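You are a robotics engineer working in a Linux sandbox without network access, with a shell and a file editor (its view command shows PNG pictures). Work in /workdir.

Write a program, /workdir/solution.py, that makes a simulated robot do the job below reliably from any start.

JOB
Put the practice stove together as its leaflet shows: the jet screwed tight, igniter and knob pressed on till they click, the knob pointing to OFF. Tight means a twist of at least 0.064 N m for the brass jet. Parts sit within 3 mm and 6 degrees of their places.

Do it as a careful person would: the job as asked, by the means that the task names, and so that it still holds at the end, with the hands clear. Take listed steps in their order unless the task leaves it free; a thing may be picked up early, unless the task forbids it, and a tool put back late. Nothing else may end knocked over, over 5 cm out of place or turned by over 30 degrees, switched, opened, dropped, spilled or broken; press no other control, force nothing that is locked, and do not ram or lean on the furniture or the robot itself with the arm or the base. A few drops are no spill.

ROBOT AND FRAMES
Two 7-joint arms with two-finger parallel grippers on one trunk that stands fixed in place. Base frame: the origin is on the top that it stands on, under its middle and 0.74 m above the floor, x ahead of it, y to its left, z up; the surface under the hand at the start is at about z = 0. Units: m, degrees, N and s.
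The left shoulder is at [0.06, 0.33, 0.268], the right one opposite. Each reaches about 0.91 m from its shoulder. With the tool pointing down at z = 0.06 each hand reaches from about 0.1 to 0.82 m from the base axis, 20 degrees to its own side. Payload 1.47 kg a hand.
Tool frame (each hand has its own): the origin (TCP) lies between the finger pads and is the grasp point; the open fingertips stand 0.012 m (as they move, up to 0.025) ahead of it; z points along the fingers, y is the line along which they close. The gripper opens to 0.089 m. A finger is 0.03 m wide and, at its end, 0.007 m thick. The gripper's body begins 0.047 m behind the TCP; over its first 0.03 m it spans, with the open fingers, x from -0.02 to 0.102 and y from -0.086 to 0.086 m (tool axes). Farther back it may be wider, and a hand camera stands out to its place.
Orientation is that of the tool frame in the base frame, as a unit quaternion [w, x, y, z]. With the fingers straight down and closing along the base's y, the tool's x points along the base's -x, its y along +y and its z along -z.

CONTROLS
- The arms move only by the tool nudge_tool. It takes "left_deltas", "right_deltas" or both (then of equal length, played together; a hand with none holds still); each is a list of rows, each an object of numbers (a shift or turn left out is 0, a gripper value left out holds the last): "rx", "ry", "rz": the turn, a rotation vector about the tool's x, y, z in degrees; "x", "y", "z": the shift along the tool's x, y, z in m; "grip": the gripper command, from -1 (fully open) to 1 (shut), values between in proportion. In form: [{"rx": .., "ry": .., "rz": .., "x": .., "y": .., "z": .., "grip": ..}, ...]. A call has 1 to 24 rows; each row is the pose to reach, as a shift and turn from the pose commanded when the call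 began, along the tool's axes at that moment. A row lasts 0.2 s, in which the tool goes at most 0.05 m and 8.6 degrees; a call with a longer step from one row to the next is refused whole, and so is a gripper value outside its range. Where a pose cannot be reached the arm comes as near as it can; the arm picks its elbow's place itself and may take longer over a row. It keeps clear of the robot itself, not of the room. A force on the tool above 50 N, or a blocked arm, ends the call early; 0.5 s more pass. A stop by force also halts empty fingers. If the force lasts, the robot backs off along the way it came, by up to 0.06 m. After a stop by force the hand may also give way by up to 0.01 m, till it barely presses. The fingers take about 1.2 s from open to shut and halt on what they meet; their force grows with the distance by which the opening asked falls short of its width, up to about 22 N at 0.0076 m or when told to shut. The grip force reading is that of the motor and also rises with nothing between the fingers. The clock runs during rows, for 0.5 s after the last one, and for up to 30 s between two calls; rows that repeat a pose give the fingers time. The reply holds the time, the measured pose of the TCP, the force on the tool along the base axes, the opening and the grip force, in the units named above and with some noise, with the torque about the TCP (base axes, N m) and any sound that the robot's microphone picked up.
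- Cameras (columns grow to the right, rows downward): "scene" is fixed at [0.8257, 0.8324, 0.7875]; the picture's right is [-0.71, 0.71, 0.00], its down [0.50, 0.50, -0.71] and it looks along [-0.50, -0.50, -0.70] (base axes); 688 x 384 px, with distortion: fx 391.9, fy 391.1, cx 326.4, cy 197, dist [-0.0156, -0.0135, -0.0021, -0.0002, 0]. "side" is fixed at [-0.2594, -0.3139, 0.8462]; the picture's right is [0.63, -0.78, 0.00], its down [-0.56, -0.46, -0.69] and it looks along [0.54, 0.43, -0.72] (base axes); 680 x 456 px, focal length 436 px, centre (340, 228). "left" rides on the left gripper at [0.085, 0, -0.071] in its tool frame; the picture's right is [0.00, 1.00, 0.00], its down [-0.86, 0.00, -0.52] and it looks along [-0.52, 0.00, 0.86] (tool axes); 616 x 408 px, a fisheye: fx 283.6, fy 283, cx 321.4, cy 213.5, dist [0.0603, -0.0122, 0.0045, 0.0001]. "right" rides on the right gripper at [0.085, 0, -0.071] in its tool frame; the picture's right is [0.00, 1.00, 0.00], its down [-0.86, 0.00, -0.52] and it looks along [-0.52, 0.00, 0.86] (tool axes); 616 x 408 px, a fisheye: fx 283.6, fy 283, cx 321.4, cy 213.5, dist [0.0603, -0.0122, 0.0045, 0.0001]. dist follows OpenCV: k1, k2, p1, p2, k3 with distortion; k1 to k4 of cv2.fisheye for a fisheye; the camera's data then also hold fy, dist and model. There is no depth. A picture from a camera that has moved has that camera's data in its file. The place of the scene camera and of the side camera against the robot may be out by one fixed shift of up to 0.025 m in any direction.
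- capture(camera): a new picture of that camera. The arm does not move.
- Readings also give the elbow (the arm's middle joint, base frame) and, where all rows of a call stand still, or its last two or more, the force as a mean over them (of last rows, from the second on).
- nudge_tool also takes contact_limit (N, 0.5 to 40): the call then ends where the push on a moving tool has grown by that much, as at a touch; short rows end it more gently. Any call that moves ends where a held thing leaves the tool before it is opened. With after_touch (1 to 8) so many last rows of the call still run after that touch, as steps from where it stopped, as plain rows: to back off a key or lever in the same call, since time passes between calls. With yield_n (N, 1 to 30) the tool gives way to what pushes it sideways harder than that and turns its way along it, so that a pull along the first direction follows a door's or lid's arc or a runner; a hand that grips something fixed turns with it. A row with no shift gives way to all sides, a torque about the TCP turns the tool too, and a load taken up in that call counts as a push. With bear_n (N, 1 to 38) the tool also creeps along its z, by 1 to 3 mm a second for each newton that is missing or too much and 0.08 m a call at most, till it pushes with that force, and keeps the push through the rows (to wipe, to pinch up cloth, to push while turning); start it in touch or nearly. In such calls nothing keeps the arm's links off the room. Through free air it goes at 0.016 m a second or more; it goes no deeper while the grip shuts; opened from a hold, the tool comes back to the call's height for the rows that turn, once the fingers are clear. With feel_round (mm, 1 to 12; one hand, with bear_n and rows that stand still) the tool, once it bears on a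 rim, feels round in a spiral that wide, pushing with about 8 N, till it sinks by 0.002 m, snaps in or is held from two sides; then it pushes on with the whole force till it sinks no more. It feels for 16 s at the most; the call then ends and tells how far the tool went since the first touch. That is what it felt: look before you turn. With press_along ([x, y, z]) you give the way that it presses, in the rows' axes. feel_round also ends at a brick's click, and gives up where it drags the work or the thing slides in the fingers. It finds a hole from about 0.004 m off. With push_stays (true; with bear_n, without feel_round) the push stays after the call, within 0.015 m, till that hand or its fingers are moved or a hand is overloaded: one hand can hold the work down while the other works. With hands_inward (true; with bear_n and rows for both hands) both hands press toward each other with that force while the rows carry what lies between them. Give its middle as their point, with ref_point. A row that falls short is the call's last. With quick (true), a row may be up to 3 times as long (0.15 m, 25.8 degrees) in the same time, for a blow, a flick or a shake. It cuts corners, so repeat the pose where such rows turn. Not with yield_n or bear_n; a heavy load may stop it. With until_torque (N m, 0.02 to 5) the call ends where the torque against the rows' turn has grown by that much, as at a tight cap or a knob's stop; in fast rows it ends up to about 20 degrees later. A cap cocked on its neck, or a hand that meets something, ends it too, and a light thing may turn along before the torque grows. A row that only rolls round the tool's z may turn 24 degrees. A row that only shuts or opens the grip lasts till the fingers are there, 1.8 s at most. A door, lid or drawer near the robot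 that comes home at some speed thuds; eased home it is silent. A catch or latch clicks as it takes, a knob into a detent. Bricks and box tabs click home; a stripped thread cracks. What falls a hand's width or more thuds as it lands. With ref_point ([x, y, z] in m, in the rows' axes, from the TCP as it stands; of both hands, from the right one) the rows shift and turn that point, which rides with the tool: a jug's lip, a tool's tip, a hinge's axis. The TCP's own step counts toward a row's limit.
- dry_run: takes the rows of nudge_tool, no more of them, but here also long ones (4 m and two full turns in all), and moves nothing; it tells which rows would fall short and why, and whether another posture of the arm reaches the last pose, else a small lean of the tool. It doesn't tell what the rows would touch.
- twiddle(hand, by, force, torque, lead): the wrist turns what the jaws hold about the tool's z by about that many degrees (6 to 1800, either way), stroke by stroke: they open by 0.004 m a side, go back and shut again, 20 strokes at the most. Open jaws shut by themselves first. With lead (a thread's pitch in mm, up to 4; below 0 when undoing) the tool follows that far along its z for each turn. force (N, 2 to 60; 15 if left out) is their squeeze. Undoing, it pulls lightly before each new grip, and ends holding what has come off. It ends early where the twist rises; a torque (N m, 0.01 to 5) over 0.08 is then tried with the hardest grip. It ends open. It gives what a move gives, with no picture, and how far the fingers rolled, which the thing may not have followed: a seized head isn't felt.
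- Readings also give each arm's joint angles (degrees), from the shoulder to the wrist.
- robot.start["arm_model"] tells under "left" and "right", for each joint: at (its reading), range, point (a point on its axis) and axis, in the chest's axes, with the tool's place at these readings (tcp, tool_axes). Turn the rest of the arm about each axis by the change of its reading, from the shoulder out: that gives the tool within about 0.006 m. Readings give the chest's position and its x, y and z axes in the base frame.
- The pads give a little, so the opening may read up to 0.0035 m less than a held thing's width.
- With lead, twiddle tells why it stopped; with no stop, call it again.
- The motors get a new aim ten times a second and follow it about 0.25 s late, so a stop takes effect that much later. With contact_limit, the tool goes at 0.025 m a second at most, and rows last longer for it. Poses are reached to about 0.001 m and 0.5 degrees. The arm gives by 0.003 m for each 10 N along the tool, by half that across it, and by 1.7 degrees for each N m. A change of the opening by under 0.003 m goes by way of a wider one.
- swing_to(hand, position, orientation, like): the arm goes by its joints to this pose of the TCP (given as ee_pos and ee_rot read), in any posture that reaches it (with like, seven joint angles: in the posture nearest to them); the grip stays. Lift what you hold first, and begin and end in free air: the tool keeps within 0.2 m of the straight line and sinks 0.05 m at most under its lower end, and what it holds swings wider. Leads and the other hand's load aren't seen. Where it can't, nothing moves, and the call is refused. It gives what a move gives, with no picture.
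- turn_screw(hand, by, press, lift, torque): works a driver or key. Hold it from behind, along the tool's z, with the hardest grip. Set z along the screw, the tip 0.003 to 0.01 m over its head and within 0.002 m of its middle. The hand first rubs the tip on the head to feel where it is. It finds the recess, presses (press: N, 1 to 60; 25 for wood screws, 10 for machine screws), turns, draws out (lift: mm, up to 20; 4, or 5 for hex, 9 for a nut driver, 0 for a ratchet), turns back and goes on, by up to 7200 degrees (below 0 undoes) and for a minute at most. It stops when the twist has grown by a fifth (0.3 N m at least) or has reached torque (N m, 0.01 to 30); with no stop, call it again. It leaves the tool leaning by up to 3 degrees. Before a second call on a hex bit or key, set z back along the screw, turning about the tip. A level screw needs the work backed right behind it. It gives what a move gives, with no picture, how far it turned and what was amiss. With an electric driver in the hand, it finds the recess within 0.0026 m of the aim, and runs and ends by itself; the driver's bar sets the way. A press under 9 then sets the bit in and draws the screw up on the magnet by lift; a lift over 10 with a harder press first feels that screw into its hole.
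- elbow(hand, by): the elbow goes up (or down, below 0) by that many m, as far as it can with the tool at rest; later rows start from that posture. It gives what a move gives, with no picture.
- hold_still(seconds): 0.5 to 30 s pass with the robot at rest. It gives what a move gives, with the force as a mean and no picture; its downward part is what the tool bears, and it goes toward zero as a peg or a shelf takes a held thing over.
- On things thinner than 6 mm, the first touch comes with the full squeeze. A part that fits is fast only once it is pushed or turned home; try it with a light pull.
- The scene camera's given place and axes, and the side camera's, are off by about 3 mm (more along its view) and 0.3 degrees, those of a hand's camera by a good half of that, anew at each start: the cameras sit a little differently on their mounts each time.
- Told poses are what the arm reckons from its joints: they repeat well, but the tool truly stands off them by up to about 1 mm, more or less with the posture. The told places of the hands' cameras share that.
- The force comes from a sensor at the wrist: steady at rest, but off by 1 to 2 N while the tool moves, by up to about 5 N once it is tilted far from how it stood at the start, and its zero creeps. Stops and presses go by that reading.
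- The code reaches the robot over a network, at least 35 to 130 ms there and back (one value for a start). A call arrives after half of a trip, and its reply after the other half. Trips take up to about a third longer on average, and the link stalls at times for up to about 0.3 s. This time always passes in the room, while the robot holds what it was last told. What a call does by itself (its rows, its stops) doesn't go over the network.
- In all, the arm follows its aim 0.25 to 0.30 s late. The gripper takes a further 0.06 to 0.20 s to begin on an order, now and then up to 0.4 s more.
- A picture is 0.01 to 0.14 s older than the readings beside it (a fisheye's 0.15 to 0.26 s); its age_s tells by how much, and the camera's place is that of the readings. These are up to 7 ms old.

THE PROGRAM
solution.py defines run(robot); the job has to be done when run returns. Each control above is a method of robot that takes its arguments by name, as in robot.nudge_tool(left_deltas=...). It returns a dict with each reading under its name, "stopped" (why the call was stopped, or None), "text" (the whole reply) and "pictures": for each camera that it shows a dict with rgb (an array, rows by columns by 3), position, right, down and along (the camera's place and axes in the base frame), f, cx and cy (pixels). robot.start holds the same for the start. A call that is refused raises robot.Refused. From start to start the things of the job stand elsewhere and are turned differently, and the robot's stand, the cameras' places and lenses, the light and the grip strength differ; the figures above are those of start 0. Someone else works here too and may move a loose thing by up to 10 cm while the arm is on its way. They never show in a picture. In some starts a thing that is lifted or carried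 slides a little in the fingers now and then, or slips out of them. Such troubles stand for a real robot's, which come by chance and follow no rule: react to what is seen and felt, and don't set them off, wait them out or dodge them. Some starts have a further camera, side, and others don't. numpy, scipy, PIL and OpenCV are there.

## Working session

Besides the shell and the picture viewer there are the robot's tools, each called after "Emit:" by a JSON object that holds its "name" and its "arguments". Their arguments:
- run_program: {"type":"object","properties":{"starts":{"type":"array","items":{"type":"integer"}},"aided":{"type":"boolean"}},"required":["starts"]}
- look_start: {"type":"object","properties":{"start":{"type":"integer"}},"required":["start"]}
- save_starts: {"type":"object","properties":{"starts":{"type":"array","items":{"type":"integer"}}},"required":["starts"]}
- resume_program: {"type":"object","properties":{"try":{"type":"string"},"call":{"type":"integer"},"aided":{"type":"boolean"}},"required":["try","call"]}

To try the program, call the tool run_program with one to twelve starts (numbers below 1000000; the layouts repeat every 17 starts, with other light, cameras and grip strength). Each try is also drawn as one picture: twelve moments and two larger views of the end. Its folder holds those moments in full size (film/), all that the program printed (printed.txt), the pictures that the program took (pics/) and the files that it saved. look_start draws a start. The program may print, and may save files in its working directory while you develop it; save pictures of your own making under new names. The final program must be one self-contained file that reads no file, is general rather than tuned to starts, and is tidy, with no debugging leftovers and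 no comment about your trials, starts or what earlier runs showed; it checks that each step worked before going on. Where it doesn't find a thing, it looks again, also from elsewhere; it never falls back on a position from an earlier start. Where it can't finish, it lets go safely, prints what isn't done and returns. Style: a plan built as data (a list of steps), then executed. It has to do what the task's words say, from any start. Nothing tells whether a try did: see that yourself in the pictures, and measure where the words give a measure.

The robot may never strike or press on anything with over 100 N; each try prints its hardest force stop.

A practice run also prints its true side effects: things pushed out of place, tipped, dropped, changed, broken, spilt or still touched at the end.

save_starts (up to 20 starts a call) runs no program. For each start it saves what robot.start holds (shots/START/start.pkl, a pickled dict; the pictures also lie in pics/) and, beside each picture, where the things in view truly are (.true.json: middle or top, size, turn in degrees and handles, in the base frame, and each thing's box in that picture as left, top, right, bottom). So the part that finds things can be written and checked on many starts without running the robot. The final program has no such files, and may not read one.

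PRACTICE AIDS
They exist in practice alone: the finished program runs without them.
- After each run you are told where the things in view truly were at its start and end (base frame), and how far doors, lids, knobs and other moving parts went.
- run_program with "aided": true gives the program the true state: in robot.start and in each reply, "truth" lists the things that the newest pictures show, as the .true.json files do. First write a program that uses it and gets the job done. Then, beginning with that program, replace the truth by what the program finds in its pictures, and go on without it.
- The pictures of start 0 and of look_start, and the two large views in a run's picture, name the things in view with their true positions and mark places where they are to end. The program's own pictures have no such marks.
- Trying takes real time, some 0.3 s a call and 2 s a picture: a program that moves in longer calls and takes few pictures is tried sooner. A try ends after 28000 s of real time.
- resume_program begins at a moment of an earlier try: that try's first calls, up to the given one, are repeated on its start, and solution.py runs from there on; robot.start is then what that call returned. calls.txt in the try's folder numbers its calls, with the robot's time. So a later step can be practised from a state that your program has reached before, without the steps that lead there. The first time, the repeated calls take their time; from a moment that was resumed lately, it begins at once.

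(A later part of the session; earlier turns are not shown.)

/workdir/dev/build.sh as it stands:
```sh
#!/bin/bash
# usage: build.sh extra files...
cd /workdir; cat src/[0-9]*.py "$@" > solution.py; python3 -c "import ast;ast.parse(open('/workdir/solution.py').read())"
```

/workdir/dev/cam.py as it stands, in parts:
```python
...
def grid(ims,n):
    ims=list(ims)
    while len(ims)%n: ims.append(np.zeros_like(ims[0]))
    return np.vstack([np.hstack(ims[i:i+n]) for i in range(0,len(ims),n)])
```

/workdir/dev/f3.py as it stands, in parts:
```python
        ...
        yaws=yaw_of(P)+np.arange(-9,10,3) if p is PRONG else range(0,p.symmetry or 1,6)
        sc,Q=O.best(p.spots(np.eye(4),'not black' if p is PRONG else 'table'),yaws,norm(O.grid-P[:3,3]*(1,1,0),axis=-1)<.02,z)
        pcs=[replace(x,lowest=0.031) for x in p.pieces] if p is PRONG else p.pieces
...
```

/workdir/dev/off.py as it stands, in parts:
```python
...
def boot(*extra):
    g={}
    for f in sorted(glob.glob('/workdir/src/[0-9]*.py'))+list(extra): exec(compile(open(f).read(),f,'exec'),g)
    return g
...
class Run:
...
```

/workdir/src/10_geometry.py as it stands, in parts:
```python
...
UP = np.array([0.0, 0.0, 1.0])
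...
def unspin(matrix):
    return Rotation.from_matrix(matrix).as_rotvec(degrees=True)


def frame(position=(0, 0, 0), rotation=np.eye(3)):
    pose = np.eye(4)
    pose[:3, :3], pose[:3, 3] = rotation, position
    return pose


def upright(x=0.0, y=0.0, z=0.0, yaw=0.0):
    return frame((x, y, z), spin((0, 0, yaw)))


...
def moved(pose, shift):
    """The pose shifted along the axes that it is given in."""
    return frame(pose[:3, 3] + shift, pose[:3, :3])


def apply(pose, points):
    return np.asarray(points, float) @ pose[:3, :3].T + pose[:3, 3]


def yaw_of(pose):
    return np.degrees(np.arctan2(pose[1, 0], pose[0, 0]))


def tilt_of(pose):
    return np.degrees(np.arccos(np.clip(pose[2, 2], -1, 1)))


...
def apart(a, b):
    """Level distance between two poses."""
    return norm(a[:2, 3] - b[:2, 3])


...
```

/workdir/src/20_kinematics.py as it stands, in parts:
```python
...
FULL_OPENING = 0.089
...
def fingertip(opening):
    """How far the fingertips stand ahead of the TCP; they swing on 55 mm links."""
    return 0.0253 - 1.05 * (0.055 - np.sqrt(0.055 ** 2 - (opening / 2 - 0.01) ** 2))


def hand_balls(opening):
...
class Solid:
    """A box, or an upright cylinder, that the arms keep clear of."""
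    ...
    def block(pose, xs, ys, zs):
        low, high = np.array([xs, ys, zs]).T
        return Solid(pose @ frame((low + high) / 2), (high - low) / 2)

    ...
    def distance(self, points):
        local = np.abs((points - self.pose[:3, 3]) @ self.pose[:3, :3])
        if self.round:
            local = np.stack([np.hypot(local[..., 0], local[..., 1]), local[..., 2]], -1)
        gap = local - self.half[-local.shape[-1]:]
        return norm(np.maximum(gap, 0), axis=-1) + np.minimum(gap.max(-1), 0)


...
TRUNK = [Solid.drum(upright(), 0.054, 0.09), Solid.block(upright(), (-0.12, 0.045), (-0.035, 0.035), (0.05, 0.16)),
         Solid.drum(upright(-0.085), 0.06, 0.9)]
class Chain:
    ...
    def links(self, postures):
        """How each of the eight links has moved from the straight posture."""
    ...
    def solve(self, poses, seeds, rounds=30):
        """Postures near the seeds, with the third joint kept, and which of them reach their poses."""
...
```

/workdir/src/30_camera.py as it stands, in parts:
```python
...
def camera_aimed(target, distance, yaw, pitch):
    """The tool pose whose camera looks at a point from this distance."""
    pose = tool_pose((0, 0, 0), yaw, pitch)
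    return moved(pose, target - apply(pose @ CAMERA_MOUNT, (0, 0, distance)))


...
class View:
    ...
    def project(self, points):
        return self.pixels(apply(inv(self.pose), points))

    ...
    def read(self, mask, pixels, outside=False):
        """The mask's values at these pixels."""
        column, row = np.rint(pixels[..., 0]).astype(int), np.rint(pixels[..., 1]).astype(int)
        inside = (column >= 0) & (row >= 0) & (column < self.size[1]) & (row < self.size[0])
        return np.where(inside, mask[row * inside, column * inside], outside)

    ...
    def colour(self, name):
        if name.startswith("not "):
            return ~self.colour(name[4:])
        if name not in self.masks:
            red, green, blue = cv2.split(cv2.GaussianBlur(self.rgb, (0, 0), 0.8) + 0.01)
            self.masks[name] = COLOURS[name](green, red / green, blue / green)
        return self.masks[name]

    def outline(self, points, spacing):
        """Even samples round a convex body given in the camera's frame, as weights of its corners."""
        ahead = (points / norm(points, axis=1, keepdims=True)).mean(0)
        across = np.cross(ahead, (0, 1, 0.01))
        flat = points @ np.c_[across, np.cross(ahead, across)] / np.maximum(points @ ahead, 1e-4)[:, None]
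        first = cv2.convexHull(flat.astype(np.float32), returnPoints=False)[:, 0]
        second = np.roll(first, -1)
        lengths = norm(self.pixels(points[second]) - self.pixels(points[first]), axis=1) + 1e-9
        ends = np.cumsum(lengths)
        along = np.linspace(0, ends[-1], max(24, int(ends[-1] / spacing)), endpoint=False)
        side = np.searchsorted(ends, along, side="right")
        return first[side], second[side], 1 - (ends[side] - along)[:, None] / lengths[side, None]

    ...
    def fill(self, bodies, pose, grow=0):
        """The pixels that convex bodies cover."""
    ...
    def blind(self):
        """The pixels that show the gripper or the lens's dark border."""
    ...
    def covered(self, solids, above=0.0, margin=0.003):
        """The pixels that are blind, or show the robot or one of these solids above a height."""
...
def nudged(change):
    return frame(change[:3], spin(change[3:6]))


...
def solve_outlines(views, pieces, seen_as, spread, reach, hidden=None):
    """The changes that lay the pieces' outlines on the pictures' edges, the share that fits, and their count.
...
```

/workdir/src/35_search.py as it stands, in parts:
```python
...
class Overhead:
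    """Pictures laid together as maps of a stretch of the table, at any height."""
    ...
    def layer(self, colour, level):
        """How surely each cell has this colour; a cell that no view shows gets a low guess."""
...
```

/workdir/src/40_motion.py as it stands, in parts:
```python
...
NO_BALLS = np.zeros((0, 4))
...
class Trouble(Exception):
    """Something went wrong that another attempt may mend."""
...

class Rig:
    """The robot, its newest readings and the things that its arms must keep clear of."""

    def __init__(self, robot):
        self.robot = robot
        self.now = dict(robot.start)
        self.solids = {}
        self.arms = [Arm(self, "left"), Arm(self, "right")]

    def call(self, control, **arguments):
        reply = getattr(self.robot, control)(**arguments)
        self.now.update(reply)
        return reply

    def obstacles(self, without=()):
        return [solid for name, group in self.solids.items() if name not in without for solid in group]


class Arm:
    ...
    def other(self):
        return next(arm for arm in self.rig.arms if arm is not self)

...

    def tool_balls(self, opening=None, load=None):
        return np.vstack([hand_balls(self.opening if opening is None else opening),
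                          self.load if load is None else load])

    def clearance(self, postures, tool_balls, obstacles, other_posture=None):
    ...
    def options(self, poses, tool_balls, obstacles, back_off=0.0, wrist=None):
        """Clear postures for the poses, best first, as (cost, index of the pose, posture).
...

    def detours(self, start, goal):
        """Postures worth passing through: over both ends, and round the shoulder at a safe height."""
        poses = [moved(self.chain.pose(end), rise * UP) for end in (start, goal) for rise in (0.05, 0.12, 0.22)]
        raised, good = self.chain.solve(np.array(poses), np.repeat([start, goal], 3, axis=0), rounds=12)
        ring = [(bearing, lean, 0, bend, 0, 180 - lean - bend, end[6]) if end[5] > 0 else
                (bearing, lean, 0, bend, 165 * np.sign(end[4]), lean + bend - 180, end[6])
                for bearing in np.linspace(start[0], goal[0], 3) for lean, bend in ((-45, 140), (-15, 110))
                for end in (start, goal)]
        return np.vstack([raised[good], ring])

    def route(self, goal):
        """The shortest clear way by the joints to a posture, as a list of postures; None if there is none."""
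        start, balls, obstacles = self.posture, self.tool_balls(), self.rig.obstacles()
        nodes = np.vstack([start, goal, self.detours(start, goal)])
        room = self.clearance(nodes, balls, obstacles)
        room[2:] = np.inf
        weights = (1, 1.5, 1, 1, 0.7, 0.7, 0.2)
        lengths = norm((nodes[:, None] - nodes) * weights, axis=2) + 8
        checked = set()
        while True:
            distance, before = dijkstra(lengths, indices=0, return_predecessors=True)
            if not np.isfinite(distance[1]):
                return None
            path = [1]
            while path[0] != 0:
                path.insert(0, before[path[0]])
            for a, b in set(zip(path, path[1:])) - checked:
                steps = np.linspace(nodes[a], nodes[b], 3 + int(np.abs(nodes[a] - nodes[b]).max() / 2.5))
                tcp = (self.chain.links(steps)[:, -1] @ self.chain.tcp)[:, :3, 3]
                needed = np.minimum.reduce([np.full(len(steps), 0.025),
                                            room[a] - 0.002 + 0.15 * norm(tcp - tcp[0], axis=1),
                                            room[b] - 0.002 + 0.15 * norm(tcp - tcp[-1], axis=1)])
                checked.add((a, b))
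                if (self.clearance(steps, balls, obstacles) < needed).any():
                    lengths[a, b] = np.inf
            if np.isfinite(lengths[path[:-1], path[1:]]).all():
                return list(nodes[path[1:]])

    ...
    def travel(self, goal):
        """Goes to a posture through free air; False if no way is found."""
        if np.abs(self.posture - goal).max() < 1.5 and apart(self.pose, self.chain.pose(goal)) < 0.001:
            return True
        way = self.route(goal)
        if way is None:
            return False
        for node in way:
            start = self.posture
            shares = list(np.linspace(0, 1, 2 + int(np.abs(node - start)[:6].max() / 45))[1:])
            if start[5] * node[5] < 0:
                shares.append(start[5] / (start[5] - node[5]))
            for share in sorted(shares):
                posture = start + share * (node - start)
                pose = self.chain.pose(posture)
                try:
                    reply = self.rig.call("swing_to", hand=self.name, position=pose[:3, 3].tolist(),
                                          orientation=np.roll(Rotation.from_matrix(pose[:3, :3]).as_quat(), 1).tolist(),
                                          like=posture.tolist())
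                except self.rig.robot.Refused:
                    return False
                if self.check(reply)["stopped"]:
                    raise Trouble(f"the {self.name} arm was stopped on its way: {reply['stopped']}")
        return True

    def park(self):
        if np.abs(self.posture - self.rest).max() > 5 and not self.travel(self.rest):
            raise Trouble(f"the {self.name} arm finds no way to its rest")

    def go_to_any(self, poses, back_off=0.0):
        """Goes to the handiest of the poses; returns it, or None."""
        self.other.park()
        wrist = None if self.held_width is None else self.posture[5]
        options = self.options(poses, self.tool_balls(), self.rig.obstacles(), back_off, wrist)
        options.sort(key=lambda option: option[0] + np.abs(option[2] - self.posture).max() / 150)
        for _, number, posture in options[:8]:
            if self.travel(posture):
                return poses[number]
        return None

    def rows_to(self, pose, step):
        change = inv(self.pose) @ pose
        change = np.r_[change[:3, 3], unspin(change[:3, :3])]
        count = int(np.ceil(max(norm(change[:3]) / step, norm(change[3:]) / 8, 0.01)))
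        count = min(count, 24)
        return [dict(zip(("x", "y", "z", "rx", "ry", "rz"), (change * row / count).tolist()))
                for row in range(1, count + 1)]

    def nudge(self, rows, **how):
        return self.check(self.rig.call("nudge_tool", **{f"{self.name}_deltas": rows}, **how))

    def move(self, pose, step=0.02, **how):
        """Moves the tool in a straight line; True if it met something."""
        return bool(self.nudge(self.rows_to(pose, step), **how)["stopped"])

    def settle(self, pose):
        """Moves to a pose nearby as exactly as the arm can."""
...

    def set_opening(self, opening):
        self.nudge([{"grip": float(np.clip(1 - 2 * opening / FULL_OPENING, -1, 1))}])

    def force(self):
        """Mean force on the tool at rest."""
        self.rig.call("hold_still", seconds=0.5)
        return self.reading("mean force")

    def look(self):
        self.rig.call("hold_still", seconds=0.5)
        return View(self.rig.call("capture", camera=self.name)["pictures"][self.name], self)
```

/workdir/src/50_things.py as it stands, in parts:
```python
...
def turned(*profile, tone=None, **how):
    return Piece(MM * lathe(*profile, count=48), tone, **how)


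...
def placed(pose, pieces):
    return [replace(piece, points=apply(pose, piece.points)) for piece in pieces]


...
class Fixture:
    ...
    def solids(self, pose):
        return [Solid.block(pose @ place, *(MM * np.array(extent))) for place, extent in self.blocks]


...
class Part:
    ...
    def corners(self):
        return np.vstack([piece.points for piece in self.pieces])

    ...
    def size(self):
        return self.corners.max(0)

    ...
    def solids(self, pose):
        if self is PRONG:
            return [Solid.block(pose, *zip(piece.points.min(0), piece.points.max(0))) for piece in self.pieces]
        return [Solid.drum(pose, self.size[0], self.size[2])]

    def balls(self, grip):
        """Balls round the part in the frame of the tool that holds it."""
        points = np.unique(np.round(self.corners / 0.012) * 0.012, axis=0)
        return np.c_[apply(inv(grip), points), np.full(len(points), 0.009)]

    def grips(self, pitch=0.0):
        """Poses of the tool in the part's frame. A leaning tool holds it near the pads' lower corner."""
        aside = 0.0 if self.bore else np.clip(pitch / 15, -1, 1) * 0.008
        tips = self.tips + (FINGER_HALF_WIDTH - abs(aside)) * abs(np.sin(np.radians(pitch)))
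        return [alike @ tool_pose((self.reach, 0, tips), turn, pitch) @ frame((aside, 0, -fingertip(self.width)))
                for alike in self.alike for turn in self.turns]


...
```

```bash
cd /workdir; cat > src/60_bench.py <<'E'
# ---------------------------------------------------------------- keeping track of the things

TABLE_MIDDLE, TABLE_HALF = (0.3, 0.05), (0.6, 0.85)
# Where each hand's camera looks straight down from: x, y toward the hand's own side, height.
FIRST_LOOKOUTS = [(0.2, 0.52, 0.42), (0.5, 0.42, 0.46), (0.46, 0.12, 0.46), (0.2, 0.1, 0.42)]
OTHER_LOOKOUTS = [(0.02, 0.6, 0.34), (0.33, 0.62, 0.34), (0.58, 0.5, 0.42), (0.35, 0.3, 0.34), (0.42, 0.0, 0.42),
                  (0.14, 0.05, 0.34)]


class Bench:
    """Where the things are, as far as the hands' cameras have shown."""

    def __init__(self, rig, steps):
        self.rig, self.steps = rig, steps
        self.poses, self.seated, self.table = {}, [], None

    @property
    def stove(self):
        return self.poses[STOVE.name]

    def note(self, name, shape, pose):
        self.poses[name], self.rig.solids[name] = pose, shape.solids(pose)
        if shape is STOVE:
            for step in self.seated:
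                self.note(step.name, step.part, pose @ step.seat)

    def forget(self, name):
        self.rig.solids.pop(name, None)
        return self.poses.pop(name, None)

    def fixtures(self):
        return [solid for thing in (STOVE, LEAFLET, HOLDER) for solid in self.rig.solids.get(thing.name, [])]

    def look_over(self, lookouts):
        views = []
        for arm in self.rig.arms:
            arm.set_opening(FULL_OPENING)
            for x, y, height in lookouts:
                if arm.go_to_any([camera_aimed(np.array([x, y * arm.side, 0]), height, yaw, 31)
                                  for yaw in range(0, 360, 30)]) is not None:
                    views.append(arm.look())
        return views

    def look_round(self, arm, target, distance, count):
        """Views of a point from several sides."""
        views, first = [], yaw_of(arm.pose) + 180
        arm.set_opening(FULL_OPENING)
        for side in (0, 120, -120)[:count]:
            for slack, farther in ((15, 0), (45, 0.06), (90, 0.14)):
                if arm.go_to_any([camera_aimed(target, distance + farther, first + side + turn, pitch)
                                  for turn in (0, -slack, slack) for pitch in (0, farther * 200)]) is not None:
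                    views.append(arm.look())
                    break
        return views

    def survey(self):
        """Finds the fixtures, sets both hands' cameras by the stove, and finds the parts."""
        self.rig.solids["unknown"] = [Solid.block(upright(), (0.25, 1), (-1, 1), (0, 0.27))]
        self.rig.call("nudge_tool", **{f"{arm.name}_deltas": arm.rows_to(moved(arm.pose, 0.05 * UP), 0.02)
                                       for arm in self.rig.arms})
        views = self.look_over(FIRST_LOOKOUTS)
        for fixture in (STOVE, LEAFLET, HOLDER):
            if not self.find_fixture(fixture, views):
                views += self.look_over(OTHER_LOOKOUTS)
                if not self.find_fixture(fixture, views):
                    raise Trouble(f"the {fixture.name} is not to be seen")
        self.forget("unknown")
        self.rig.solids["unknown"] = [Solid.block(self.poses[HOLDER.name], (-0.04, 0.055), (-0.09, 0.09), (0, 0.08))]
        for arm in reversed(self.rig.arms):
            self.calibrate(arm)
        self.find_fixture(LEAFLET, views)
        hidden = [view.covered(self.rig.obstacles()) for view in views]
        self.forget("unknown")
        self.table = Overhead(views, hidden, TABLE_MIDDLE, TABLE_HALF, 0.003)
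        for step in sorted(self.steps, key=lambda step: -step.part.size[0]):
            if step.slot is not None:
                self.note(step.name, step.part, self.poses[HOLDER.name] @ step.slot)
                continue
            score, pose = self.table.best(step.part.spots(upright(), "table"), range(0, step.part.symmetry or 1, 15),
                                          self.free(self.table, 0.01))
            if score > 0.45:
                self.note(step.name, step.part, pose)

    def free(self, overhead, height, margin=0.004, without=()):
        """The cells where no known thing stands."""
        return np.min([solid.distance(overhead.grid + height * UP)
                       for solid in TRUNK + self.rig.obstacles(without)], axis=0) > margin

    def find_fixture(self, fixture, views):
        before = self.forget(fixture.name)
        hidden = [view.covered(self.fixtures()) for view in views]
        score, pose = Overhead(views, hidden, TABLE_MIDDLE, TABLE_HALF, 0.006).best(fixture.spots, range(0, 360, 3))
        seen = score > 0.45
        if fixture.pieces:
            found = fit(views, fixture.pieces, pose, (0.005, 0.005, 0, 0, 0, 2), 6, hidden)
            pose, seen = found.pose, score > 0.15 and found.support > 0.25
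        if seen or before is not None:
            self.note(fixture.name, fixture, pose if seen else before)
        return seen

    def calibrate(self, arm):
        """Measures how the camera sits on the hand, from views of the stove with the hand turned."""
        views = self.look_round(arm, apply(self.stove, (0, 0, STOVE_HEIGHT)), 0.24, 3)
        views += self.look_round(arm, apply(self.stove, (0, 0, STOVE_HEIGHT)), 0.17, 1)
        change, support, _ = solve_outlines(
            views, STOVE.pieces,
            lambda change: [inv(view.told @ nudged(change[6:])) @ self.stove @ nudged(change) for view in views],
            (0.004, 0.004, 0, 0.1, 0.1, 2, 0.002, 0.002, 0.002, 0.2, 0.2, 0.2), 10)
        if support < 0.6:
            raise Trouble(f"the {arm.name} camera does not show the stove where it should be")
        arm.mount_error, arm.calibrated = nudged(change[6:]), True
        self.note(STOVE.name, STOVE, self.stove @ upright(*change[:2], yaw=change[5]))

    def sight_stove(self, views, hidden=None):
        found = fit(views, STOVE.pieces, self.stove, (0.0007, 0.0007, 0, 0, 0, 0.2), 5, hidden)
        if found.support > 0.4:
            self.note(STOVE.name, STOVE, found.pose)

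    def in_holder(self, pose):
        return tilt_of(pose) < 10 and any(apart(pose, self.poses[HOLDER.name] @ slot) < 0.02 for slot in SLOTS)

    def outlines(self, step, pose):
        """The part's pieces, without what a slot or a socket hides."""
        if step.part is PRONG and tilt_of(pose) < 20:
            return [replace(piece, lowest=0.031) for piece in step.part.pieces]
        return step.part.pieces

    def sight(self, step, view):
        """Notes the part's exact place from a close view; False if it isn't about where it was."""
        part, pose = step.part, self.poses[step.name]
        if tilt_of(pose) < 1 and pose[2, 3] < 0.01:
            slotted = part is PRONG
            overhead = Overhead([view], [view.covered([])], pose[:2, 3], np.full(2, part.size[0] + 0.04), 0.001)
            score, pose = overhead.best(
                part.spots(upright(), "not black" if slotted else "table"),
                yaw_of(pose) + (np.arange(-9, 10, 3) if slotted else np.arange(0, part.symmetry or 1, 6)),
                norm(overhead.grid[..., :2] - pose[:2, 3], axis=-1) < 0.018, pose[2, 3])
            if score < 0.5:
                return False
        return self.refine(step, view, pose, (0, 20, 40) if part is JET else (0,))

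    def refine(self, step, view, pose, turns=(0,)):
        spread = (0.002, 0.002, 0, 0, 0, 6 if step.part.symmetry else 0)
        found = max((fit([view], self.outlines(step, pose), pose @ upright(yaw=turn), spread, 6) for turn in turns),
                    key=lambda found: found.support)
        if found.support < 0.45 or view.share(step.part.colour, apply(found.pose, step.part.core)) < 0.5:
            return False
        self.note(step.name, step.part, found.pose)
        return True

    def find(self, step, views, middle, half):
        """Searches the views for a part; True if it is found."""
        part = step.part
        overhead = Overhead(views, [view.covered(self.fixtures()) for view in views], middle, half, 0.003)
        score, pose = overhead.best(part.spots(upright(), "table"), range(0, part.symmetry or 1, 15),
                                    self.free(overhead, 0.01))
        if score > 0.45:
            self.note(step.name, part, pose)
        return score > 0.45

    def search(self, step, near=None):
        """Looks for a part round the place where it was last, then over the whole table."""
        self.forget(step.name)
        if near is not None:
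            arm = min(self.rig.arms, key=lambda arm: norm(arm.pose[:3, 3] - near))
            if self.find(step, self.look_round(arm, near * (1, 1, 0), 0.32, 3), near[:2], (0.25, 0.25)):
                return
        for lookouts in (OTHER_LOOKOUTS, FIRST_LOOKOUTS):
            if self.find(step, self.look_over(lookouts), TABLE_MIDDLE, TABLE_HALF):
                return
        raise Trouble("it is not to be seen")

    def clear_spots(self, step, near):
        """Free places on the table that one of the hands reaches with ease, the nearest first."""
        radius = step.part.size[0]
        room = ndimage.distance_transform_edt(self.table.layer("table", 0) > 0.5) * self.table.cell
        good = (room > radius + 0.02) & self.free(self.table, 0.02, radius + 0.06, [step.name])
        spots = self.table.grid[::10, ::10][good[::10, ::10]]
        reach = np.min([norm(spots[:, :2] - arm.chain.shoulder[:2], axis=1) for arm in self.rig.arms], axis=0)
        spots = spots[(reach > 0.24) & (reach < 0.5) & (spots[:, 0] > 0.1)]
        chosen = []
        for spot in spots[np.argsort(norm(spots - near, axis=1))]:
            if len(chosen) < 6 and all(norm(spot - other) > 0.07 for other in chosen):
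                chosen.append(spot)
        return chosen


E
cat > src/70_work.py <<'E'
# ---------------------------------------------------------------- handling the parts

HOVER = 0.06
SPARE_OPENING = 0.014
JET_TORQUE = 0.12


@dataclass
class Errand:
    """One arm takes a part with this grip (the tool in the part's frame) and brings it to a goal."""
    arm: Arm
    grip: np.ndarray
    posture: np.ndarray
    goal: np.ndarray
    to_seat: bool


class Worker:
    def __init__(self, rig, bench):
        self.rig, self.bench = rig, bench

    def errand(self, step, grips, goals_for, to_seat):
        """The handiest way to take the part with one of the grips and bring it to one of that grip's goals."""
        pose, balls = self.bench.poses[step.name], hand_balls(step.part.width + SPARE_OPENING)
        burner = [each.name for each in self.bench.seated if norm(each.seat[:2, 3]) < 0.001]
        obstacles, best = self.rig.obstacles([step.name, *burner]), (np.inf, None)
        for arm in self.rig.arms:
            picks = arm.options([pose @ grip for grip in grips], balls, obstacles, HOVER)
            picks = [(cost + np.abs(posture - arm.posture).max() / 300, number, posture) for cost, number, posture in picks]
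            tried = set()
            for cost, number, posture in sorted(picks, key=lambda pick: pick[0]):
                if (number, posture[5] > 0) in tried or cost > best[0] or len(tried) > 7:
                    continue
                tried.add((number, posture[5] > 0))
                goals = goals_for(grips[number])
                for more, goal, end in arm.options([goal @ grips[number] for goal in goals], balls, obstacles,
                                                   step.entry + 0.035, posture[5]):
                    more += np.abs(end - posture).max() / 300
                    if cost + more < best[0]:
                        best = cost + more, Errand(arm, grips[number], posture, goals[goal], to_seat)
        return best[1]

    def seats(self, step, grip):
        """The poses that the part may have on the stove; a ring is held clear of the igniter and the sockets."""
        seat = self.bench.stove @ step.seat
        if step.part.bore:
            return [seat @ upright(yaw=bearing - np.degrees(np.arctan2(grip[1, 3], grip[0, 3])))
                    for bearing in (90, 180, 270)]
        return [seat @ alike for alike in step.part.alike]

    def plan(self, step):
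        """An errand to the stove or, where no grip serves both ends, to a better place on the table."""
        errand = self.errand(step, step.part.grips(), lambda grip: self.seats(step, grip), True)
        spots = [] if errand else self.bench.clear_spots(step, self.bench.poses[step.name][:3, 3])
        goals = [upright(*spot, yaw) for spot in spots for yaw in range(0, 360, 60)]
        for pitches in ((0,), (-15, 15), (-30, 30), (45,)):
            if goals and not errand:
                errand = self.errand(step, [grip for pitch in pitches for grip in step.part.grips(pitch)],
                                     lambda grip: goals, False)
        if not errand:
            raise Trouble("neither hand can get at it")
        return errand

    def hover(self, step):
        errand = self.plan(step)
        errand.arm.other.park()
        errand.arm.set_opening(step.part.width + SPARE_OPENING)
        if not errand.arm.travel(errand.posture):
            raise Trouble("the hand finds no way to it")
        return errand

    def pick(self, step):
        """Takes the part and lifts it; returns the errand, with the grip as it came out."""
        bench, part = self.bench, step.part
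        if not bench.sight(step, self.hover(step).arm.look()):
            raise Missing("it is not where it was")
        errand = self.hover(step)
        arm = errand.arm
        arm.move(moved(bench.poses[step.name] @ errand.grip, HOVER * UP))
        arm.move(bench.poses[step.name] @ errand.grip, 0.005, contact_limit=4)
        if not bench.refine(step, arm.look(), bench.poses[step.name]):
            raise Missing("it is not where it was")
        pose = bench.poses[step.name]
        short = arm.pose[2, 3] - (pose @ errand.grip)[2, 3]
        if short > 0.004:
            raise Trouble("the fingers met something on their way down")
        arm.move(moved(pose @ errand.grip, max(short, 0) * UP))
        arm.nudge([{"grip": 1}])
        if not max(part.width - 0.004, 0.001) < arm.opening < part.width + 0.004:
            raise Missing("the fingers did not close on it")
        errand.grip = inv(pose) @ arm.pose
        if not part.bore:
            errand.grip = errand.grip @ frame((0, apply(inv(arm.pose) @ pose, (part.reach, 0, part.tips))[1], 0))
        bench.forget(step.name)
        arm.take(part.balls(errand.grip))
        arm.move(moved(arm.pose, HOVER * UP), 0.01)
        self.measure_grip(step, errand, arm.look())
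        return errand

    def measure_grip(self, step, errand, view):
        """Finds how the part now sits between the pads."""
        pads = frame((0, 0, fingertip(step.part.width) - 0.005))
        pieces = placed(inv(errand.grip @ pads), step.part.pieces)
        loose = 1 if step.part.bore else 0.3
        spread = (0.0015, 0.0005, 0.0015, 2 * loose, 2.5, 3 if step.part is CUP else loose)
        found = max((fit([view], pieces, view.tool @ pads, spread, reach) for reach in (4, 9)),
                    key=lambda found: found.support)
        if found.support > 0.4:
            errand.grip = errand.grip @ pads @ inv(found.pose) @ view.tool
            errand.arm.load = step.part.balls(errand.grip)
        return found.support > 0.4

    def bring(self, step, errand):
        """Carries the part over its goal and lines it up there."""
        arm, rise = errand.arm, (step.entry + 0.035) * UP
        if arm.go_to_any([moved(errand.goal @ errand.grip, rise)]) is None:
            raise Trouble("the hand finds no way with it")
        view = arm.look()
        self.measure_grip(step, errand, view)
        if errand.to_seat:
            in_stove = inv(self.bench.stove) @ errand.goal
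            self.bench.sight_stove([view], [view.blind() | view.fill([step.part.corners], view.tool @ inv(errand.grip), 3)])
            errand.goal = self.bench.stove @ in_stove
        arm.settle(moved(errand.goal @ errand.grip, (step.entry + 0.008) * UP))

    def insert(self, step, errand):
        """Lowers the part into its seat, feeling round for it where it lands on a rim."""
        arm, seated = errand.arm, errand.goal @ errand.grip
        arm.move(moved(seated, step.lowest * UP), 0.0025, contact_limit=3)
        if arm.pose[2, 3] - seated[2, 3] > step.entered:
            arm.nudge([{}] * 2, bear_n=step.force, feel_round=5, press_along=(-arm.pose[2, :3]).tolist())
        if arm.pose[2, 3] - seated[2, 3] > step.entered or apart(arm.pose, seated) > 0.006:
            return False
        if not step.fasten and apart(arm.pose, seated) > 0.0007:
            arm.move(frame((*seated[:2, 3], arm.pose[2, 3] + 0.0005), seated[:3, :3]), 0.001, contact_limit=2)
        return True

    def let_go(self, step, arm):
        opening = arm.opening + (0.006 if step.part.bore else 0.01)
        arm.take(None)
        arm.set_opening(opening)
        arm.move(moved(arm.pose, HOVER * UP), 0.01)

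    def set_down(self, step, errand):
        arm = errand.arm
        arm.move(moved(errand.goal @ errand.grip, -0.002 * UP), 0.0025, contact_limit=3)
        self.bench.note(step.name, step.part, errand.goal)
        self.let_go(step, arm)

    def mount(self, step, errand):
        arm = errand.arm
        for _ in range(3):
            if self.insert(step, errand):
                break
            arm.move(moved(arm.pose, (step.entry + 0.02) * UP), 0.005)
            self.bring(step, errand)
        else:
            raise Trouble("it does not go into its seat")
        if step.fasten:
            step.fasten(arm)
        self.bench.note(step.name, step.part, self.bench.stove @ step.seat)
        self.let_go(step, arm)
        self.inspect(step, arm)
        self.bench.seated.append(step)

    def inspect(self, step, arm):
        """Measures from two sides how the part sits."""
        bench, part = self.bench, step.part
        views = bench.look_round(arm, apply(bench.stove @ step.seat, part.core.mean(0)), 0.17, 2)
        bench.sight_stove(views)
        seat = bench.stove @ step.seat
        tilt = 0 if step.fasten else 3
        spread = (0.002, 0.002, 0.002, tilt, tilt, 3 if part.symmetry else 0)
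        found = max((fit(views, bench.outlines(step, seat), seat @ upright(yaw=turn), spread, 6)
                     for turn in ((0, 20, 40) if part is JET else (0,))), key=lambda found: found.support)
        off = inv(seat) @ found.pose
        shift = apply(off, part.core.mean(0)) - part.core.mean(0)
        print(f"{step.name}: {1000 * norm(shift):.1f} mm and {tilt_of(off):.1f} degrees from its place", shift * 1000, yaw_of(off), found.support)

    def perform(self, step):
        near = None
        for _ in range(8):
            try:
                if step.name not in self.bench.poses:
                    self.bench.search(step, near)
                errand = self.pick(step)
                self.bring(step, errand)
                if errand.to_seat:
                    return self.mount(step, errand)
                self.set_down(step, errand)
            except Trouble as trouble:
                print(f"{step.name}: {trouble}")
                near = self.recover(step, trouble)
        raise Trouble(f"the {step.name} could not be put in place")

    def recover(self, step, trouble):
        """Gets the hands free and clear; returns where to look for the part if it is lost."""
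        near = None
        for arm in self.rig.arms:
            if arm.held_width is not None:
                near = arm.pose[:3, 3]
                if not isinstance(trouble, Dropped):
                    raise trouble
                arm.take(None)
            if arm.pose[2, 3] < 0.2:
                arm.set_opening(max(arm.opening, step.part.width + SPARE_OPENING))
                arm.move(moved(arm.pose, HOVER * UP), 0.01)
        if isinstance(trouble, Missing):
            near = self.bench.forget(step.name)[:3, 3]
        return near


def press_till_click(arm):
    for force in (10, 14, 18):
        if "snap" not in arm.rig.heard:
            arm.nudge([{}] * 5, bear_n=force)
    if "snap" not in arm.rig.heard:
        raise Trouble("it does not click")


def screw_tight(arm):
    arm.take(None)
    for _ in range(4):
        reply = arm.rig.call("twiddle", hand=arm.name, by=720, lead=1.25, torque=JET_TORQUE)
        if "torque asked for" in (reply["stopped"] or ""):
            return
    raise Trouble("it does not come tight")


E
cat > src/90_plan.py <<'E'
# ---------------------------------------------------------------- the plan

@dataclass(eq=False)
class Step:
    """A part and its seat in the stove's frame.

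    It comes straight down from the height entry over the seat, no farther than lowest, and counts as gone in
    below entered. force is the push while it feels for its seat; slot is its place in the prong holder."""
    name: str
    part: Part
    seat: np.ndarray
    entry: float
    entered: float = 0.003
    lowest: float = -0.004
    force: float = 5.0
    fasten: object = None
    slot: np.ndarray = None


def on_stove(height, x=0.0, y=0.0):
    return upright(x, y, STOVE_HEIGHT + height)


PLAN = [
    Step("igniter", IGNITER, on_stove(0, x=0.053), entry=0.012, entered=0.004, force=8, fasten=press_till_click),
    Step("jet", JET, on_stove(0), entry=0.009, entered=0.0055, fasten=screw_tight),
    Step("drip ring", DRIP_RING, on_stove(0), entry=0.034, entered=0.002),
    Step("burner cup", CUP, on_stove(0), entry=0.034),
    Step("flame ring", FLAME_RING, on_stove(0.018), entry=0.018),
    Step("flame ring cover", COVER, on_stove(0.030), entry=0.008, lowest=0.0015),
    Step("crown", CROWN, on_stove(0.029), entry=0.012, lowest=-0.001),
    Step("crown cap", CAP, on_stove(0.045), entry=0.008),
    *(Step(f"pan prong {number + 1}", PRONG, socket, entry=0.024, slot=slot)
      for number, (socket, slot) in enumerate(zip(SOCKETS, SLOTS))),
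    Step("knob", KNOB, on_stove(0.002, y=-0.15), entry=0.013, entered=0.005, force=8, fasten=press_till_click),
]


def run(robot):
    rig = Rig(robot)
    bench = Bench(rig, PLAN)
    worker = Worker(rig, bench)
    try:
        bench.survey()
        for step in PLAN:
            rig.heard = ""
            worker.perform(step)
    except Trouble as trouble:
        print(f"Giving up: {trouble}")
    for arm in rig.arms:
        arm.park()
    left = [step.name for step in PLAN if step not in bench.seated]
    print(f"Not done: {', '.join(left)}" if left else "The stove is put together.")
E
python3 - <<'E'
p='/workdir/src/30_camera.py'; s=open(p).read()
s=s.replace('''    def outline(self, points, spacing):''','''    def share(self, colour, points):
        """How many of the points that are in view show this colour."""
        pixels = self.project(points)
        pixels = pixels[~self.read(self.blind(), pixels, True)]
        return self.read(self.colour(colour), pixels).sum() / max(len(pixels), 1)

    def outline(self, points, spacing):''')
open(p,'w').write(s)
p='/workdir/src/40_motion.py'; s=open(p).read()
s=s.replace('''class Rig:
''','''class Missing(Trouble):
    """The part is not where it was seen."""


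class Rig:
''')
s=s.replace('''        self.solids = {}
''','''        self.solids, self.heard = {}, ""
''')
s=s.replace('''        self.now.update(reply)
''','''        self.now.update(reply)
        self.heard += "".join(line for line in reply["text"].splitlines() if line.startswith("heard"))
''')
s=s.replace('''    def tool_balls(self, opening=None, load=None):
        return np.vstack([hand_balls(self.opening if opening is None else opening),
                          self.load if load is None else load])
''','''    def tool_balls(self):
        return np.vstack([hand_balls(self.opening), self.load])

    def take(self, load):
        """Notes that the fingers now hold a load, given as balls in the tool frame, or nothing."""
        self.load, self.held_width = (NO_BALLS, None) if load is None else (load, self.opening)
''')
a=s.index('    def detours('); b=s.index('    def route(')
s=s[:a]+'''    def detours(self, start, goal):
        """Postures worth passing through: along the way at several heights, and round the shoulder higher up."""
        low, high = sorted(self.chain.pose(end)[2, 3] for end in (start, goal))
        poses, seeds = [], []
        for share, pull in [(0, 0), (1, 0), *itertools.product((0.25, 0.5, 0.75), (0, 0.3))]:
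            seed = start + share * (goal - start)
            pose = self.chain.pose(seed)
            pose[:2, 3] += pull * (self.chain.shoulder[:2] - pose[:2, 3])
            for height in (low, high, high + 0.05, high + 0.12, high + 0.22):
                poses.append(frame((*pose[:2, 3], height), pose[:3, :3]))
                seeds.append(seed)
        raised, good = self.chain.solve(np.array(poses), seeds, rounds=12)
        ring = [(bearing, lean, 0, bend, 0, 180 - lean - bend, end[6]) if end[5] > 0 else
                (bearing, lean, 0, bend, 165 * np.sign(end[4]), lean + bend - 180, end[6])
                for bearing in np.linspace(start[0], goal[0], 3) for lean, bend in ((-45, 140), (-15, 110))
                for end in (start, goal)]
        return np.vstack([raised[good], ring])

'''+s[b:]
s=s.replace('''        room[2:] = np.inf
        weights = (1, 1.5, 1, 1, 0.7, 0.7, 0.2)
        lengths = norm((nodes[:, None] - nodes) * weights, axis=2) + 8
''','''        useful = (room > min(0.025, room[:2].min() + 0.005)) | (np.arange(len(nodes)) < 2)
        nodes, room = nodes[useful], room[useful]
        lengths = norm((nodes[:, None] - nodes) * (1, 1.5, 1, 1, 0.7, 0.7, 0.2), axis=2) + 4
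        if len(self.load):
            heights = (self.chain.links(nodes)[:, -1] @ self.chain.tcp)[:, 2, 3]
            lengths *= 0.1 + heights[:, None] + heights
''')
s=s.replace('''            shares = list(np.linspace(0, 1, 2 + int(np.abs(node - start)[:6].max() / 45))[1:])
''','''            stride = (15, 15, 15, 15, 30, 30, 60) if len(self.load) else (45, 45, 45, 45, 45, 45, 360)
            shares = list(np.linspace(0, 1, 2 + int((np.abs(node - start) / stride).max()))[1:])
''')
s=s.replace('''        options = self.options(poses, self.tool_balls(), self.rig.obstacles(), back_off, wrist)''','''        options = self.options(poses, self.tool_balls(), self.rig.obstacles(), wrist=wrist)''').replace("def go_to_any(self, poses, back_off=0.0):","def go_to_any(self, poses):")
s=s.replace('''    def set_opening(self, opening):
        self.nudge(''','''    def set_opening(self, opening):
        if abs(self.opening - opening) > 0.001:
            self.nudge(''')
a=s.index('    def force(self):'); b=s.index('    def look(self):')
s=s[:a]+s[b:]
open(p,'w').write(s)
E
cat > dev/x_debug.py <<'E'


# ---- debugging hooks (development only)
import pickle, time, traceback, builtins, sys
np.set_printoptions(precision=1, suppress=True, linewidth=200)
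LOG = open('log.txt', 'a')
STATE = dict(n=0, calls=0, rig=None, tag='survey', t0=time.time())
def log(*a):
    builtins.print(f"[{STATE['calls']} {STATE['rig'].now['clock']:.0f}s]" if STATE['rig'] else '', *a, file=LOG, flush=True)
def print(*a):
    log('PRINT', *a)
    if not any('from its place' in str(x) for x in a): builtins.print(*a)
_call = Rig.call
def call(self, control, **kw):
    STATE['rig'] = self
    try: r = _call(self, control, **kw)
    except self.robot.Refused as e:
        log('REFUSED', control, str(e)[:200]); raise
    STATE['calls'] += 1
    extra = [l[:90] for l in r['text'].split('\n') if l.startswith(('heard', 'fingers rolled', 'the right tool went', 'the left tool went'))]
    if r.get('stopped') or extra: log('   ', control, {k: v for k, v in kw.items() if k in ('contact_limit', 'bear_n', 'feel_round')}, (r.get('stopped') or '')[:130], extra)
    if control == 'capture': STATE['pic'] = r['pictures'][kw['camera']]
    return r
Rig.call = call
_look = Arm.look
def look(self):
    v = _look(self); STATE['n'] += 1
    v.tag = f"{STATE['n']:03d}_{STATE['tag']}_{sys._getframe(1).f_code.co_name}".replace(' ', '-')
    pic = dict(STATE['pic']); pic['rgb'] = cv2.imencode('.png', np.ascontiguousarray(pic['rgb']))[1]
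    pickle.dump(dict(pic=pic, r={k: x for k, x in self.rig.now.items() if k != 'pictures'}, arm=self.name, mount=self.mount_error, cal=self.calibrated, balance=self.balance,
                     poses=dict(STATE['bench'].poses), call=STATE['calls']), open(v.tag + '.pkl', 'wb'))
    return v
Arm.look = look
TN = {'igniter': 'spark igniter', 'jet': 'brass jet', 'flame ring': 'brass flame ring', 'crown': 'brass crown', 'knob': 'stove knob'}
def true_of(step, near):
    n = TN.get(step.name, step.name.rstrip(' 1234'))
    c = [t for t in STATE['rig'].now.get('truth') or [] if t['name'] == n]
    if not c: return None
    return min(c, key=lambda t: norm(np.array(t['centre']) - near))
def versus(step, pose):
    mid = (step.part.corners.min(0) + step.part.corners.max(0)) / 2
    t = true_of(step, apply(pose, mid))
    if t is None: return ''
    return f"| truth-est {(np.array(t['centre']) - apply(pose, mid)) @ pose[:3, :3] * 1000} tilt {t['tilt']} vs {tilt_of(pose):.1f}"
_fit = fit
def fit(views, *a, **k):
    f = _fit(views, *a, **k); STATE['fits'] = STATE.get('fits', [])[-5:] + [f]; return f
def wrap_method(cls, name, after):
    old = getattr(cls, name)
    def new(self, *a, **k):
        STATE['fits'] = []; t = time.time()
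        r = old(self, *a, **k)
        after(self, r, *a, **k)
        if time.time() - t > 15 and name in ('plan', 'route'): log('slow', name, '%.0f' % (time.time() - t))
        return r
    setattr(cls, name, new)
def sups(): return [f'{f.support:.2f}/{f.count}' for f in STATE['fits']]
wrap_method(Bench, 'refine', lambda s, r, step, view, pose, *a: log(' refine', view.tag, r, sups(), (inv(pose) @ s.poses[step.name])[:3, 3] * 1000, versus(step, s.poses[step.name])))
wrap_method(Bench, 'find_fixture', lambda s, r, f, v: log('fixture', f.name, r, sups(), s.poses.get(f.name, np.eye(4))[:2, 3] * 1000))
wrap_method(Bench, 'calibrate', lambda s, r, arm: log('calibrated', arm.name, arm.mount_error[:3, 3] * 1000, s.stove[:2, 3] * 1000, '%.2f' % yaw_of(s.stove)))
wrap_method(Bench, 'sight_stove', lambda s, r, *a: log(' stove', sups(), s.stove[:2, 3] * 1000, '%.2f' % yaw_of(s.stove)))
wrap_method(Bench, 'find', lambda s, r, step, *a, **k: log(' find', r, s.poses[step.name][:3, 3] * 1000 if r else '', versus(step, s.poses[step.name]) if r else ''))
wrap_method(Worker, 'plan', lambda s, r, step: log(' plan', r.arm.name, 'seat' if r.to_seat else f'spot {r.goal[:2, 3] * 1000}', 'from', s.bench.poses[step.name][:3, 3] * 1000, 'q', r.posture.round(0), 'lean %.0f' % (180 - tilt_of(r.grip))))
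wrap_method(Arm, 'route', lambda s, r, goal: r is None and log('   no route', s.name, s.posture.round(0), goal.round(0)))
_mg = Worker.measure_grip
def measure_grip(self, step, errand, view):
    STATE['fits'] = []; g0 = errand.grip; r = _mg(self, step, errand, view); d = inv(errand.grip) @ g0
    log(' grip', view.tag, sups(), 'open %.1f' % (errand.arm.opening * 1000), 'moved in tool', (inv(errand.grip)[:3, 3] - inv(g0)[:3, 3]) * 1000, unspin(d[:3, :3]), versus(step, view.tool @ inv(errand.grip))); return r
Worker.measure_grip = measure_grip
wrap_method(Worker, 'insert', lambda s, r, step, e: log(' insert', r, (inv(e.goal) @ e.arm.pose @ inv(e.grip))[:3, 3] * 1000))
wrap_method(Worker, 'inspect', lambda s, r, step, arm: log(' inspected', sups(), versus(step, s.bench.stove @ step.seat)))
_perform = Worker.perform
def perform(self, step):
    STATE['tag'] = step.name; log('=====', step.name, 'real %.0f' % (time.time() - STATE['t0'])); return _perform(self, step)
Worker.perform = perform
_init = Bench.__init__
def init(self, *a):
    _init(self, *a); STATE['bench'] = self
Bench.__init__ = init
_run = run
def run(robot):
    pickle.dump({k: v for k, v in dict(robot.start).items() if k != 'pictures'}, open('start.pkl', 'wb'))
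    try: _run(robot)
    except Exception:
        log(traceback.format_exc()); builtins.print('CRASH', traceback.format_exc()[-600:])
    log('end, real %.0f' % (time.time() - STATE['t0']))
E
dev/build.sh dev/x_debug.py; cd dev; python3 - <<'E'
from off import *
g=boot(); globals().update(g)
r=Run(g,'010_start17')
for a in r.rig.arms: print(a.chain.pose(a.rest).round(2))
print(len(DRIP_RING.balls(DRIP_RING.grips()[0])),len(CUP.balls(CUP.grips()[0])),len(PRONG.balls(PRONG.grips()[0])))
E
```

```text
[[ 0.57 -0.82 -0.    0.31]
 [-0.82 -0.57 -0.    0.5 ]
 [ 0.    0.   -1.    0.31]
 [ 0.    0.    0.    1.  ]]
[[ 0.57  0.82 -0.    0.31]
 [ 0.82 -0.57  0.   -0.5 ]
 [-0.   -0.   -1.    0.31]
 [ 0.    0.    0.    1.  ]]
80 86 7
```

```bash
cd /workdir; sed -i 's|points = np.unique(np.round(self.corners / 0.012) \* 0.012, axis=0)|points = np.unique(np.round(np.r_[self.corners, self.core] / 0.012) * 0.012, axis=0)|' src/50_things.py; dev/build.sh dev/x_debug.py
```

```text
(no output)
```

Emit:
{"name": "run_program", "arguments": {"starts": [4,9], "aided": true}}

```text
start 4: the program ran to its end; ended at 139 s after 85 calls; force stops 0; side effects: none; picture: runs/016_start4/film.png
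truly, at the start (base frame, m): drip ring middle [0.488, 0.512, 0.007], turned 97.0 degrees; burner cup middle [0.306, 0.386, 0.018], turned -156.0 degrees; brass flame ring middle [0.169, 0.551, 0.009], turned 101.0 degrees; flame ring cover middle [0.297, -0.168, 0.006], turned 93.0 degrees; brass crown middle [0.227, -0.372, 0.011], turned 102.0 degrees; crown cap middle [0.147, 0.163, 0.007], turned -163.0 degrees; pan prong middle [0.55, -0.162, 0.044], turned 177.0 degrees; pan prong middle [0.547, -0.212, 0.044], turned 177.0 degrees; pan prong middle [0.544, -0.262, 0.044], turned 177.0 degrees; pan prong middle [0.541, -0.312, 0.044], turned 177.0 degrees; brass jet middle [0.139, 0.414, 0.008], turned -172.0 degrees; spark igniter middle [0.164, 0.271, 0.017], turned -160.0 degrees; stove knob middle [0.057, -0.126, 0.014], turned -40.0 degrees; prong holder middle [0.539, -0.237, 0.018], turned -93.0 degrees; practice stove middle [0.32, 0.074, 0.047], turned -90.0 degrees; stove leaflet middle [0.63, 0.103, 0.133], turned -91.0 degrees
truly, at the end (base frame, m): drip ring middle [0.488, 0.512, 0.007], turned 97.0 degrees; burner cup middle [0.306, 0.386, 0.018], turned -156.0 degrees; brass flame ring middle [0.169, 0.551, 0.009], turned 101.0 degrees; flame ring cover middle [0.297, -0.168, 0.006], turned 93.0 degrees; brass crown middle [0.227, -0.372, 0.011], turned 102.0 degrees; crown cap middle [0.147, 0.163, 0.007], turned -163.0 degrees; pan prong middle [0.55, -0.162, 0.044], turned 177.0 degrees; pan prong middle [0.547, -0.212, 0.044], turned 177.0 degrees; pan prong middle [0.544, -0.262, 0.044], turned 177.0 degrees; pan prong middle [0.541, -0.312, 0.044], turned 177.0 degrees; brass jet middle [0.139, 0.414, 0.008], turned -172.0 degrees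; spark igniter middle [0.164, 0.271, 0.017], turned -160.0 degrees; stove knob middle [0.057, -0.126, 0.014], turned -40.0 degrees
igniter: the hand finds no way to it
igniter: the hand finds no way to it
igniter: the hand finds no way to it
igniter: the hand finds no way to it
igniter: the hand finds no way to it
igniter: the hand finds no way to it
igniter: the hand finds no way to it
igniter: the hand finds no way to it
Giving up: the igniter could not be put in place
Not done: igniter, jet, drip ring, burner cup, flame ring, flame ring cover, crown, crown cap, pan prong 1, pan prong 2, pan prong 3, pan prong 4, knob

start 9: the program ran to its end; ended at 874 s after 567 calls; force stops 0; side effects: none; picture: runs/016_start9/film.png
truly, at the start (base frame, m): drip ring middle [0.464, 0.519, 0.007], turned -164.0 degrees; burner cup middle [0.276, 0.36, 0.018], turned -14.0 degrees; brass flame ring middle [0.165, 0.484, 0.009], turned 2.0 degrees; flame ring cover middle [0.076, -0.134, 0.006], turned 0.0 degrees; brass crown middle [0.379, -0.17, 0.011], turned -141.0 degrees; crown cap middle [0.302, -0.283, 0.007], turned 114.0 degrees; pan prong middle [0.523, -0.172, 0.044], turned 176.0 degrees; pan prong middle [0.52, -0.222, 0.044], turned 176.0 degrees; pan prong middle [0.517, -0.272, 0.044], turned 176.0 degrees; pan prong middle [0.513, -0.322, 0.044], turned 176.0 degrees; brass jet middle [0.133, 0.198, 0.008], turned -57.0 degrees; spark igniter middle [0.308, 0.273, 0.017], turned 143.0 degrees; stove knob middle [0.175, -0.18, 0.014], turned 9.0 degrees; prong holder middle [0.512, -0.246, 0.018], turned -94.0 degrees; practice stove middle [0.32, 0.074, 0.047], turned -90.0 degrees; stove leaflet middle [0.614, 0.107,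 0.133], turned -86.0 degrees
truly, at the end (base frame, m): drip ring middle [0.32, 0.129, 0.077], turned 135.0 degrees; burner cup middle [0.327, 0.13, 0.088], turned -90.0 degrees; brass flame ring middle [0.32, 0.13, 0.097], turned 33.0 degrees; flame ring cover middle [0.32, 0.13, 0.106], turned 30.0 degrees; brass crown middle [0.32, 0.13, 0.11], turned -80.0 degrees; crown cap middle [0.32, 0.13, 0.122], turned 144.0 degrees; pan prong middle [0.377, 0.073, 0.106], turned -45.0 degrees; pan prong middle [0.263, 0.073, 0.106], turned -135.0 degrees; pan prong middle [0.263, 0.187, 0.106], turned 135.0 degrees; pan prong middle [0.377, 0.187, 0.106], turned 45.0 degrees; spark igniter middle [0.373, 0.13, 0.087], turned 143.0 degrees; stove knob middle [0.32, -0.02, 0.086], turned -90.0 degrees; prong holder middle [0.51, -0.246, 0.018], turned -94.0 degrees
igniter: it is not where it was
The stove is put together.
```

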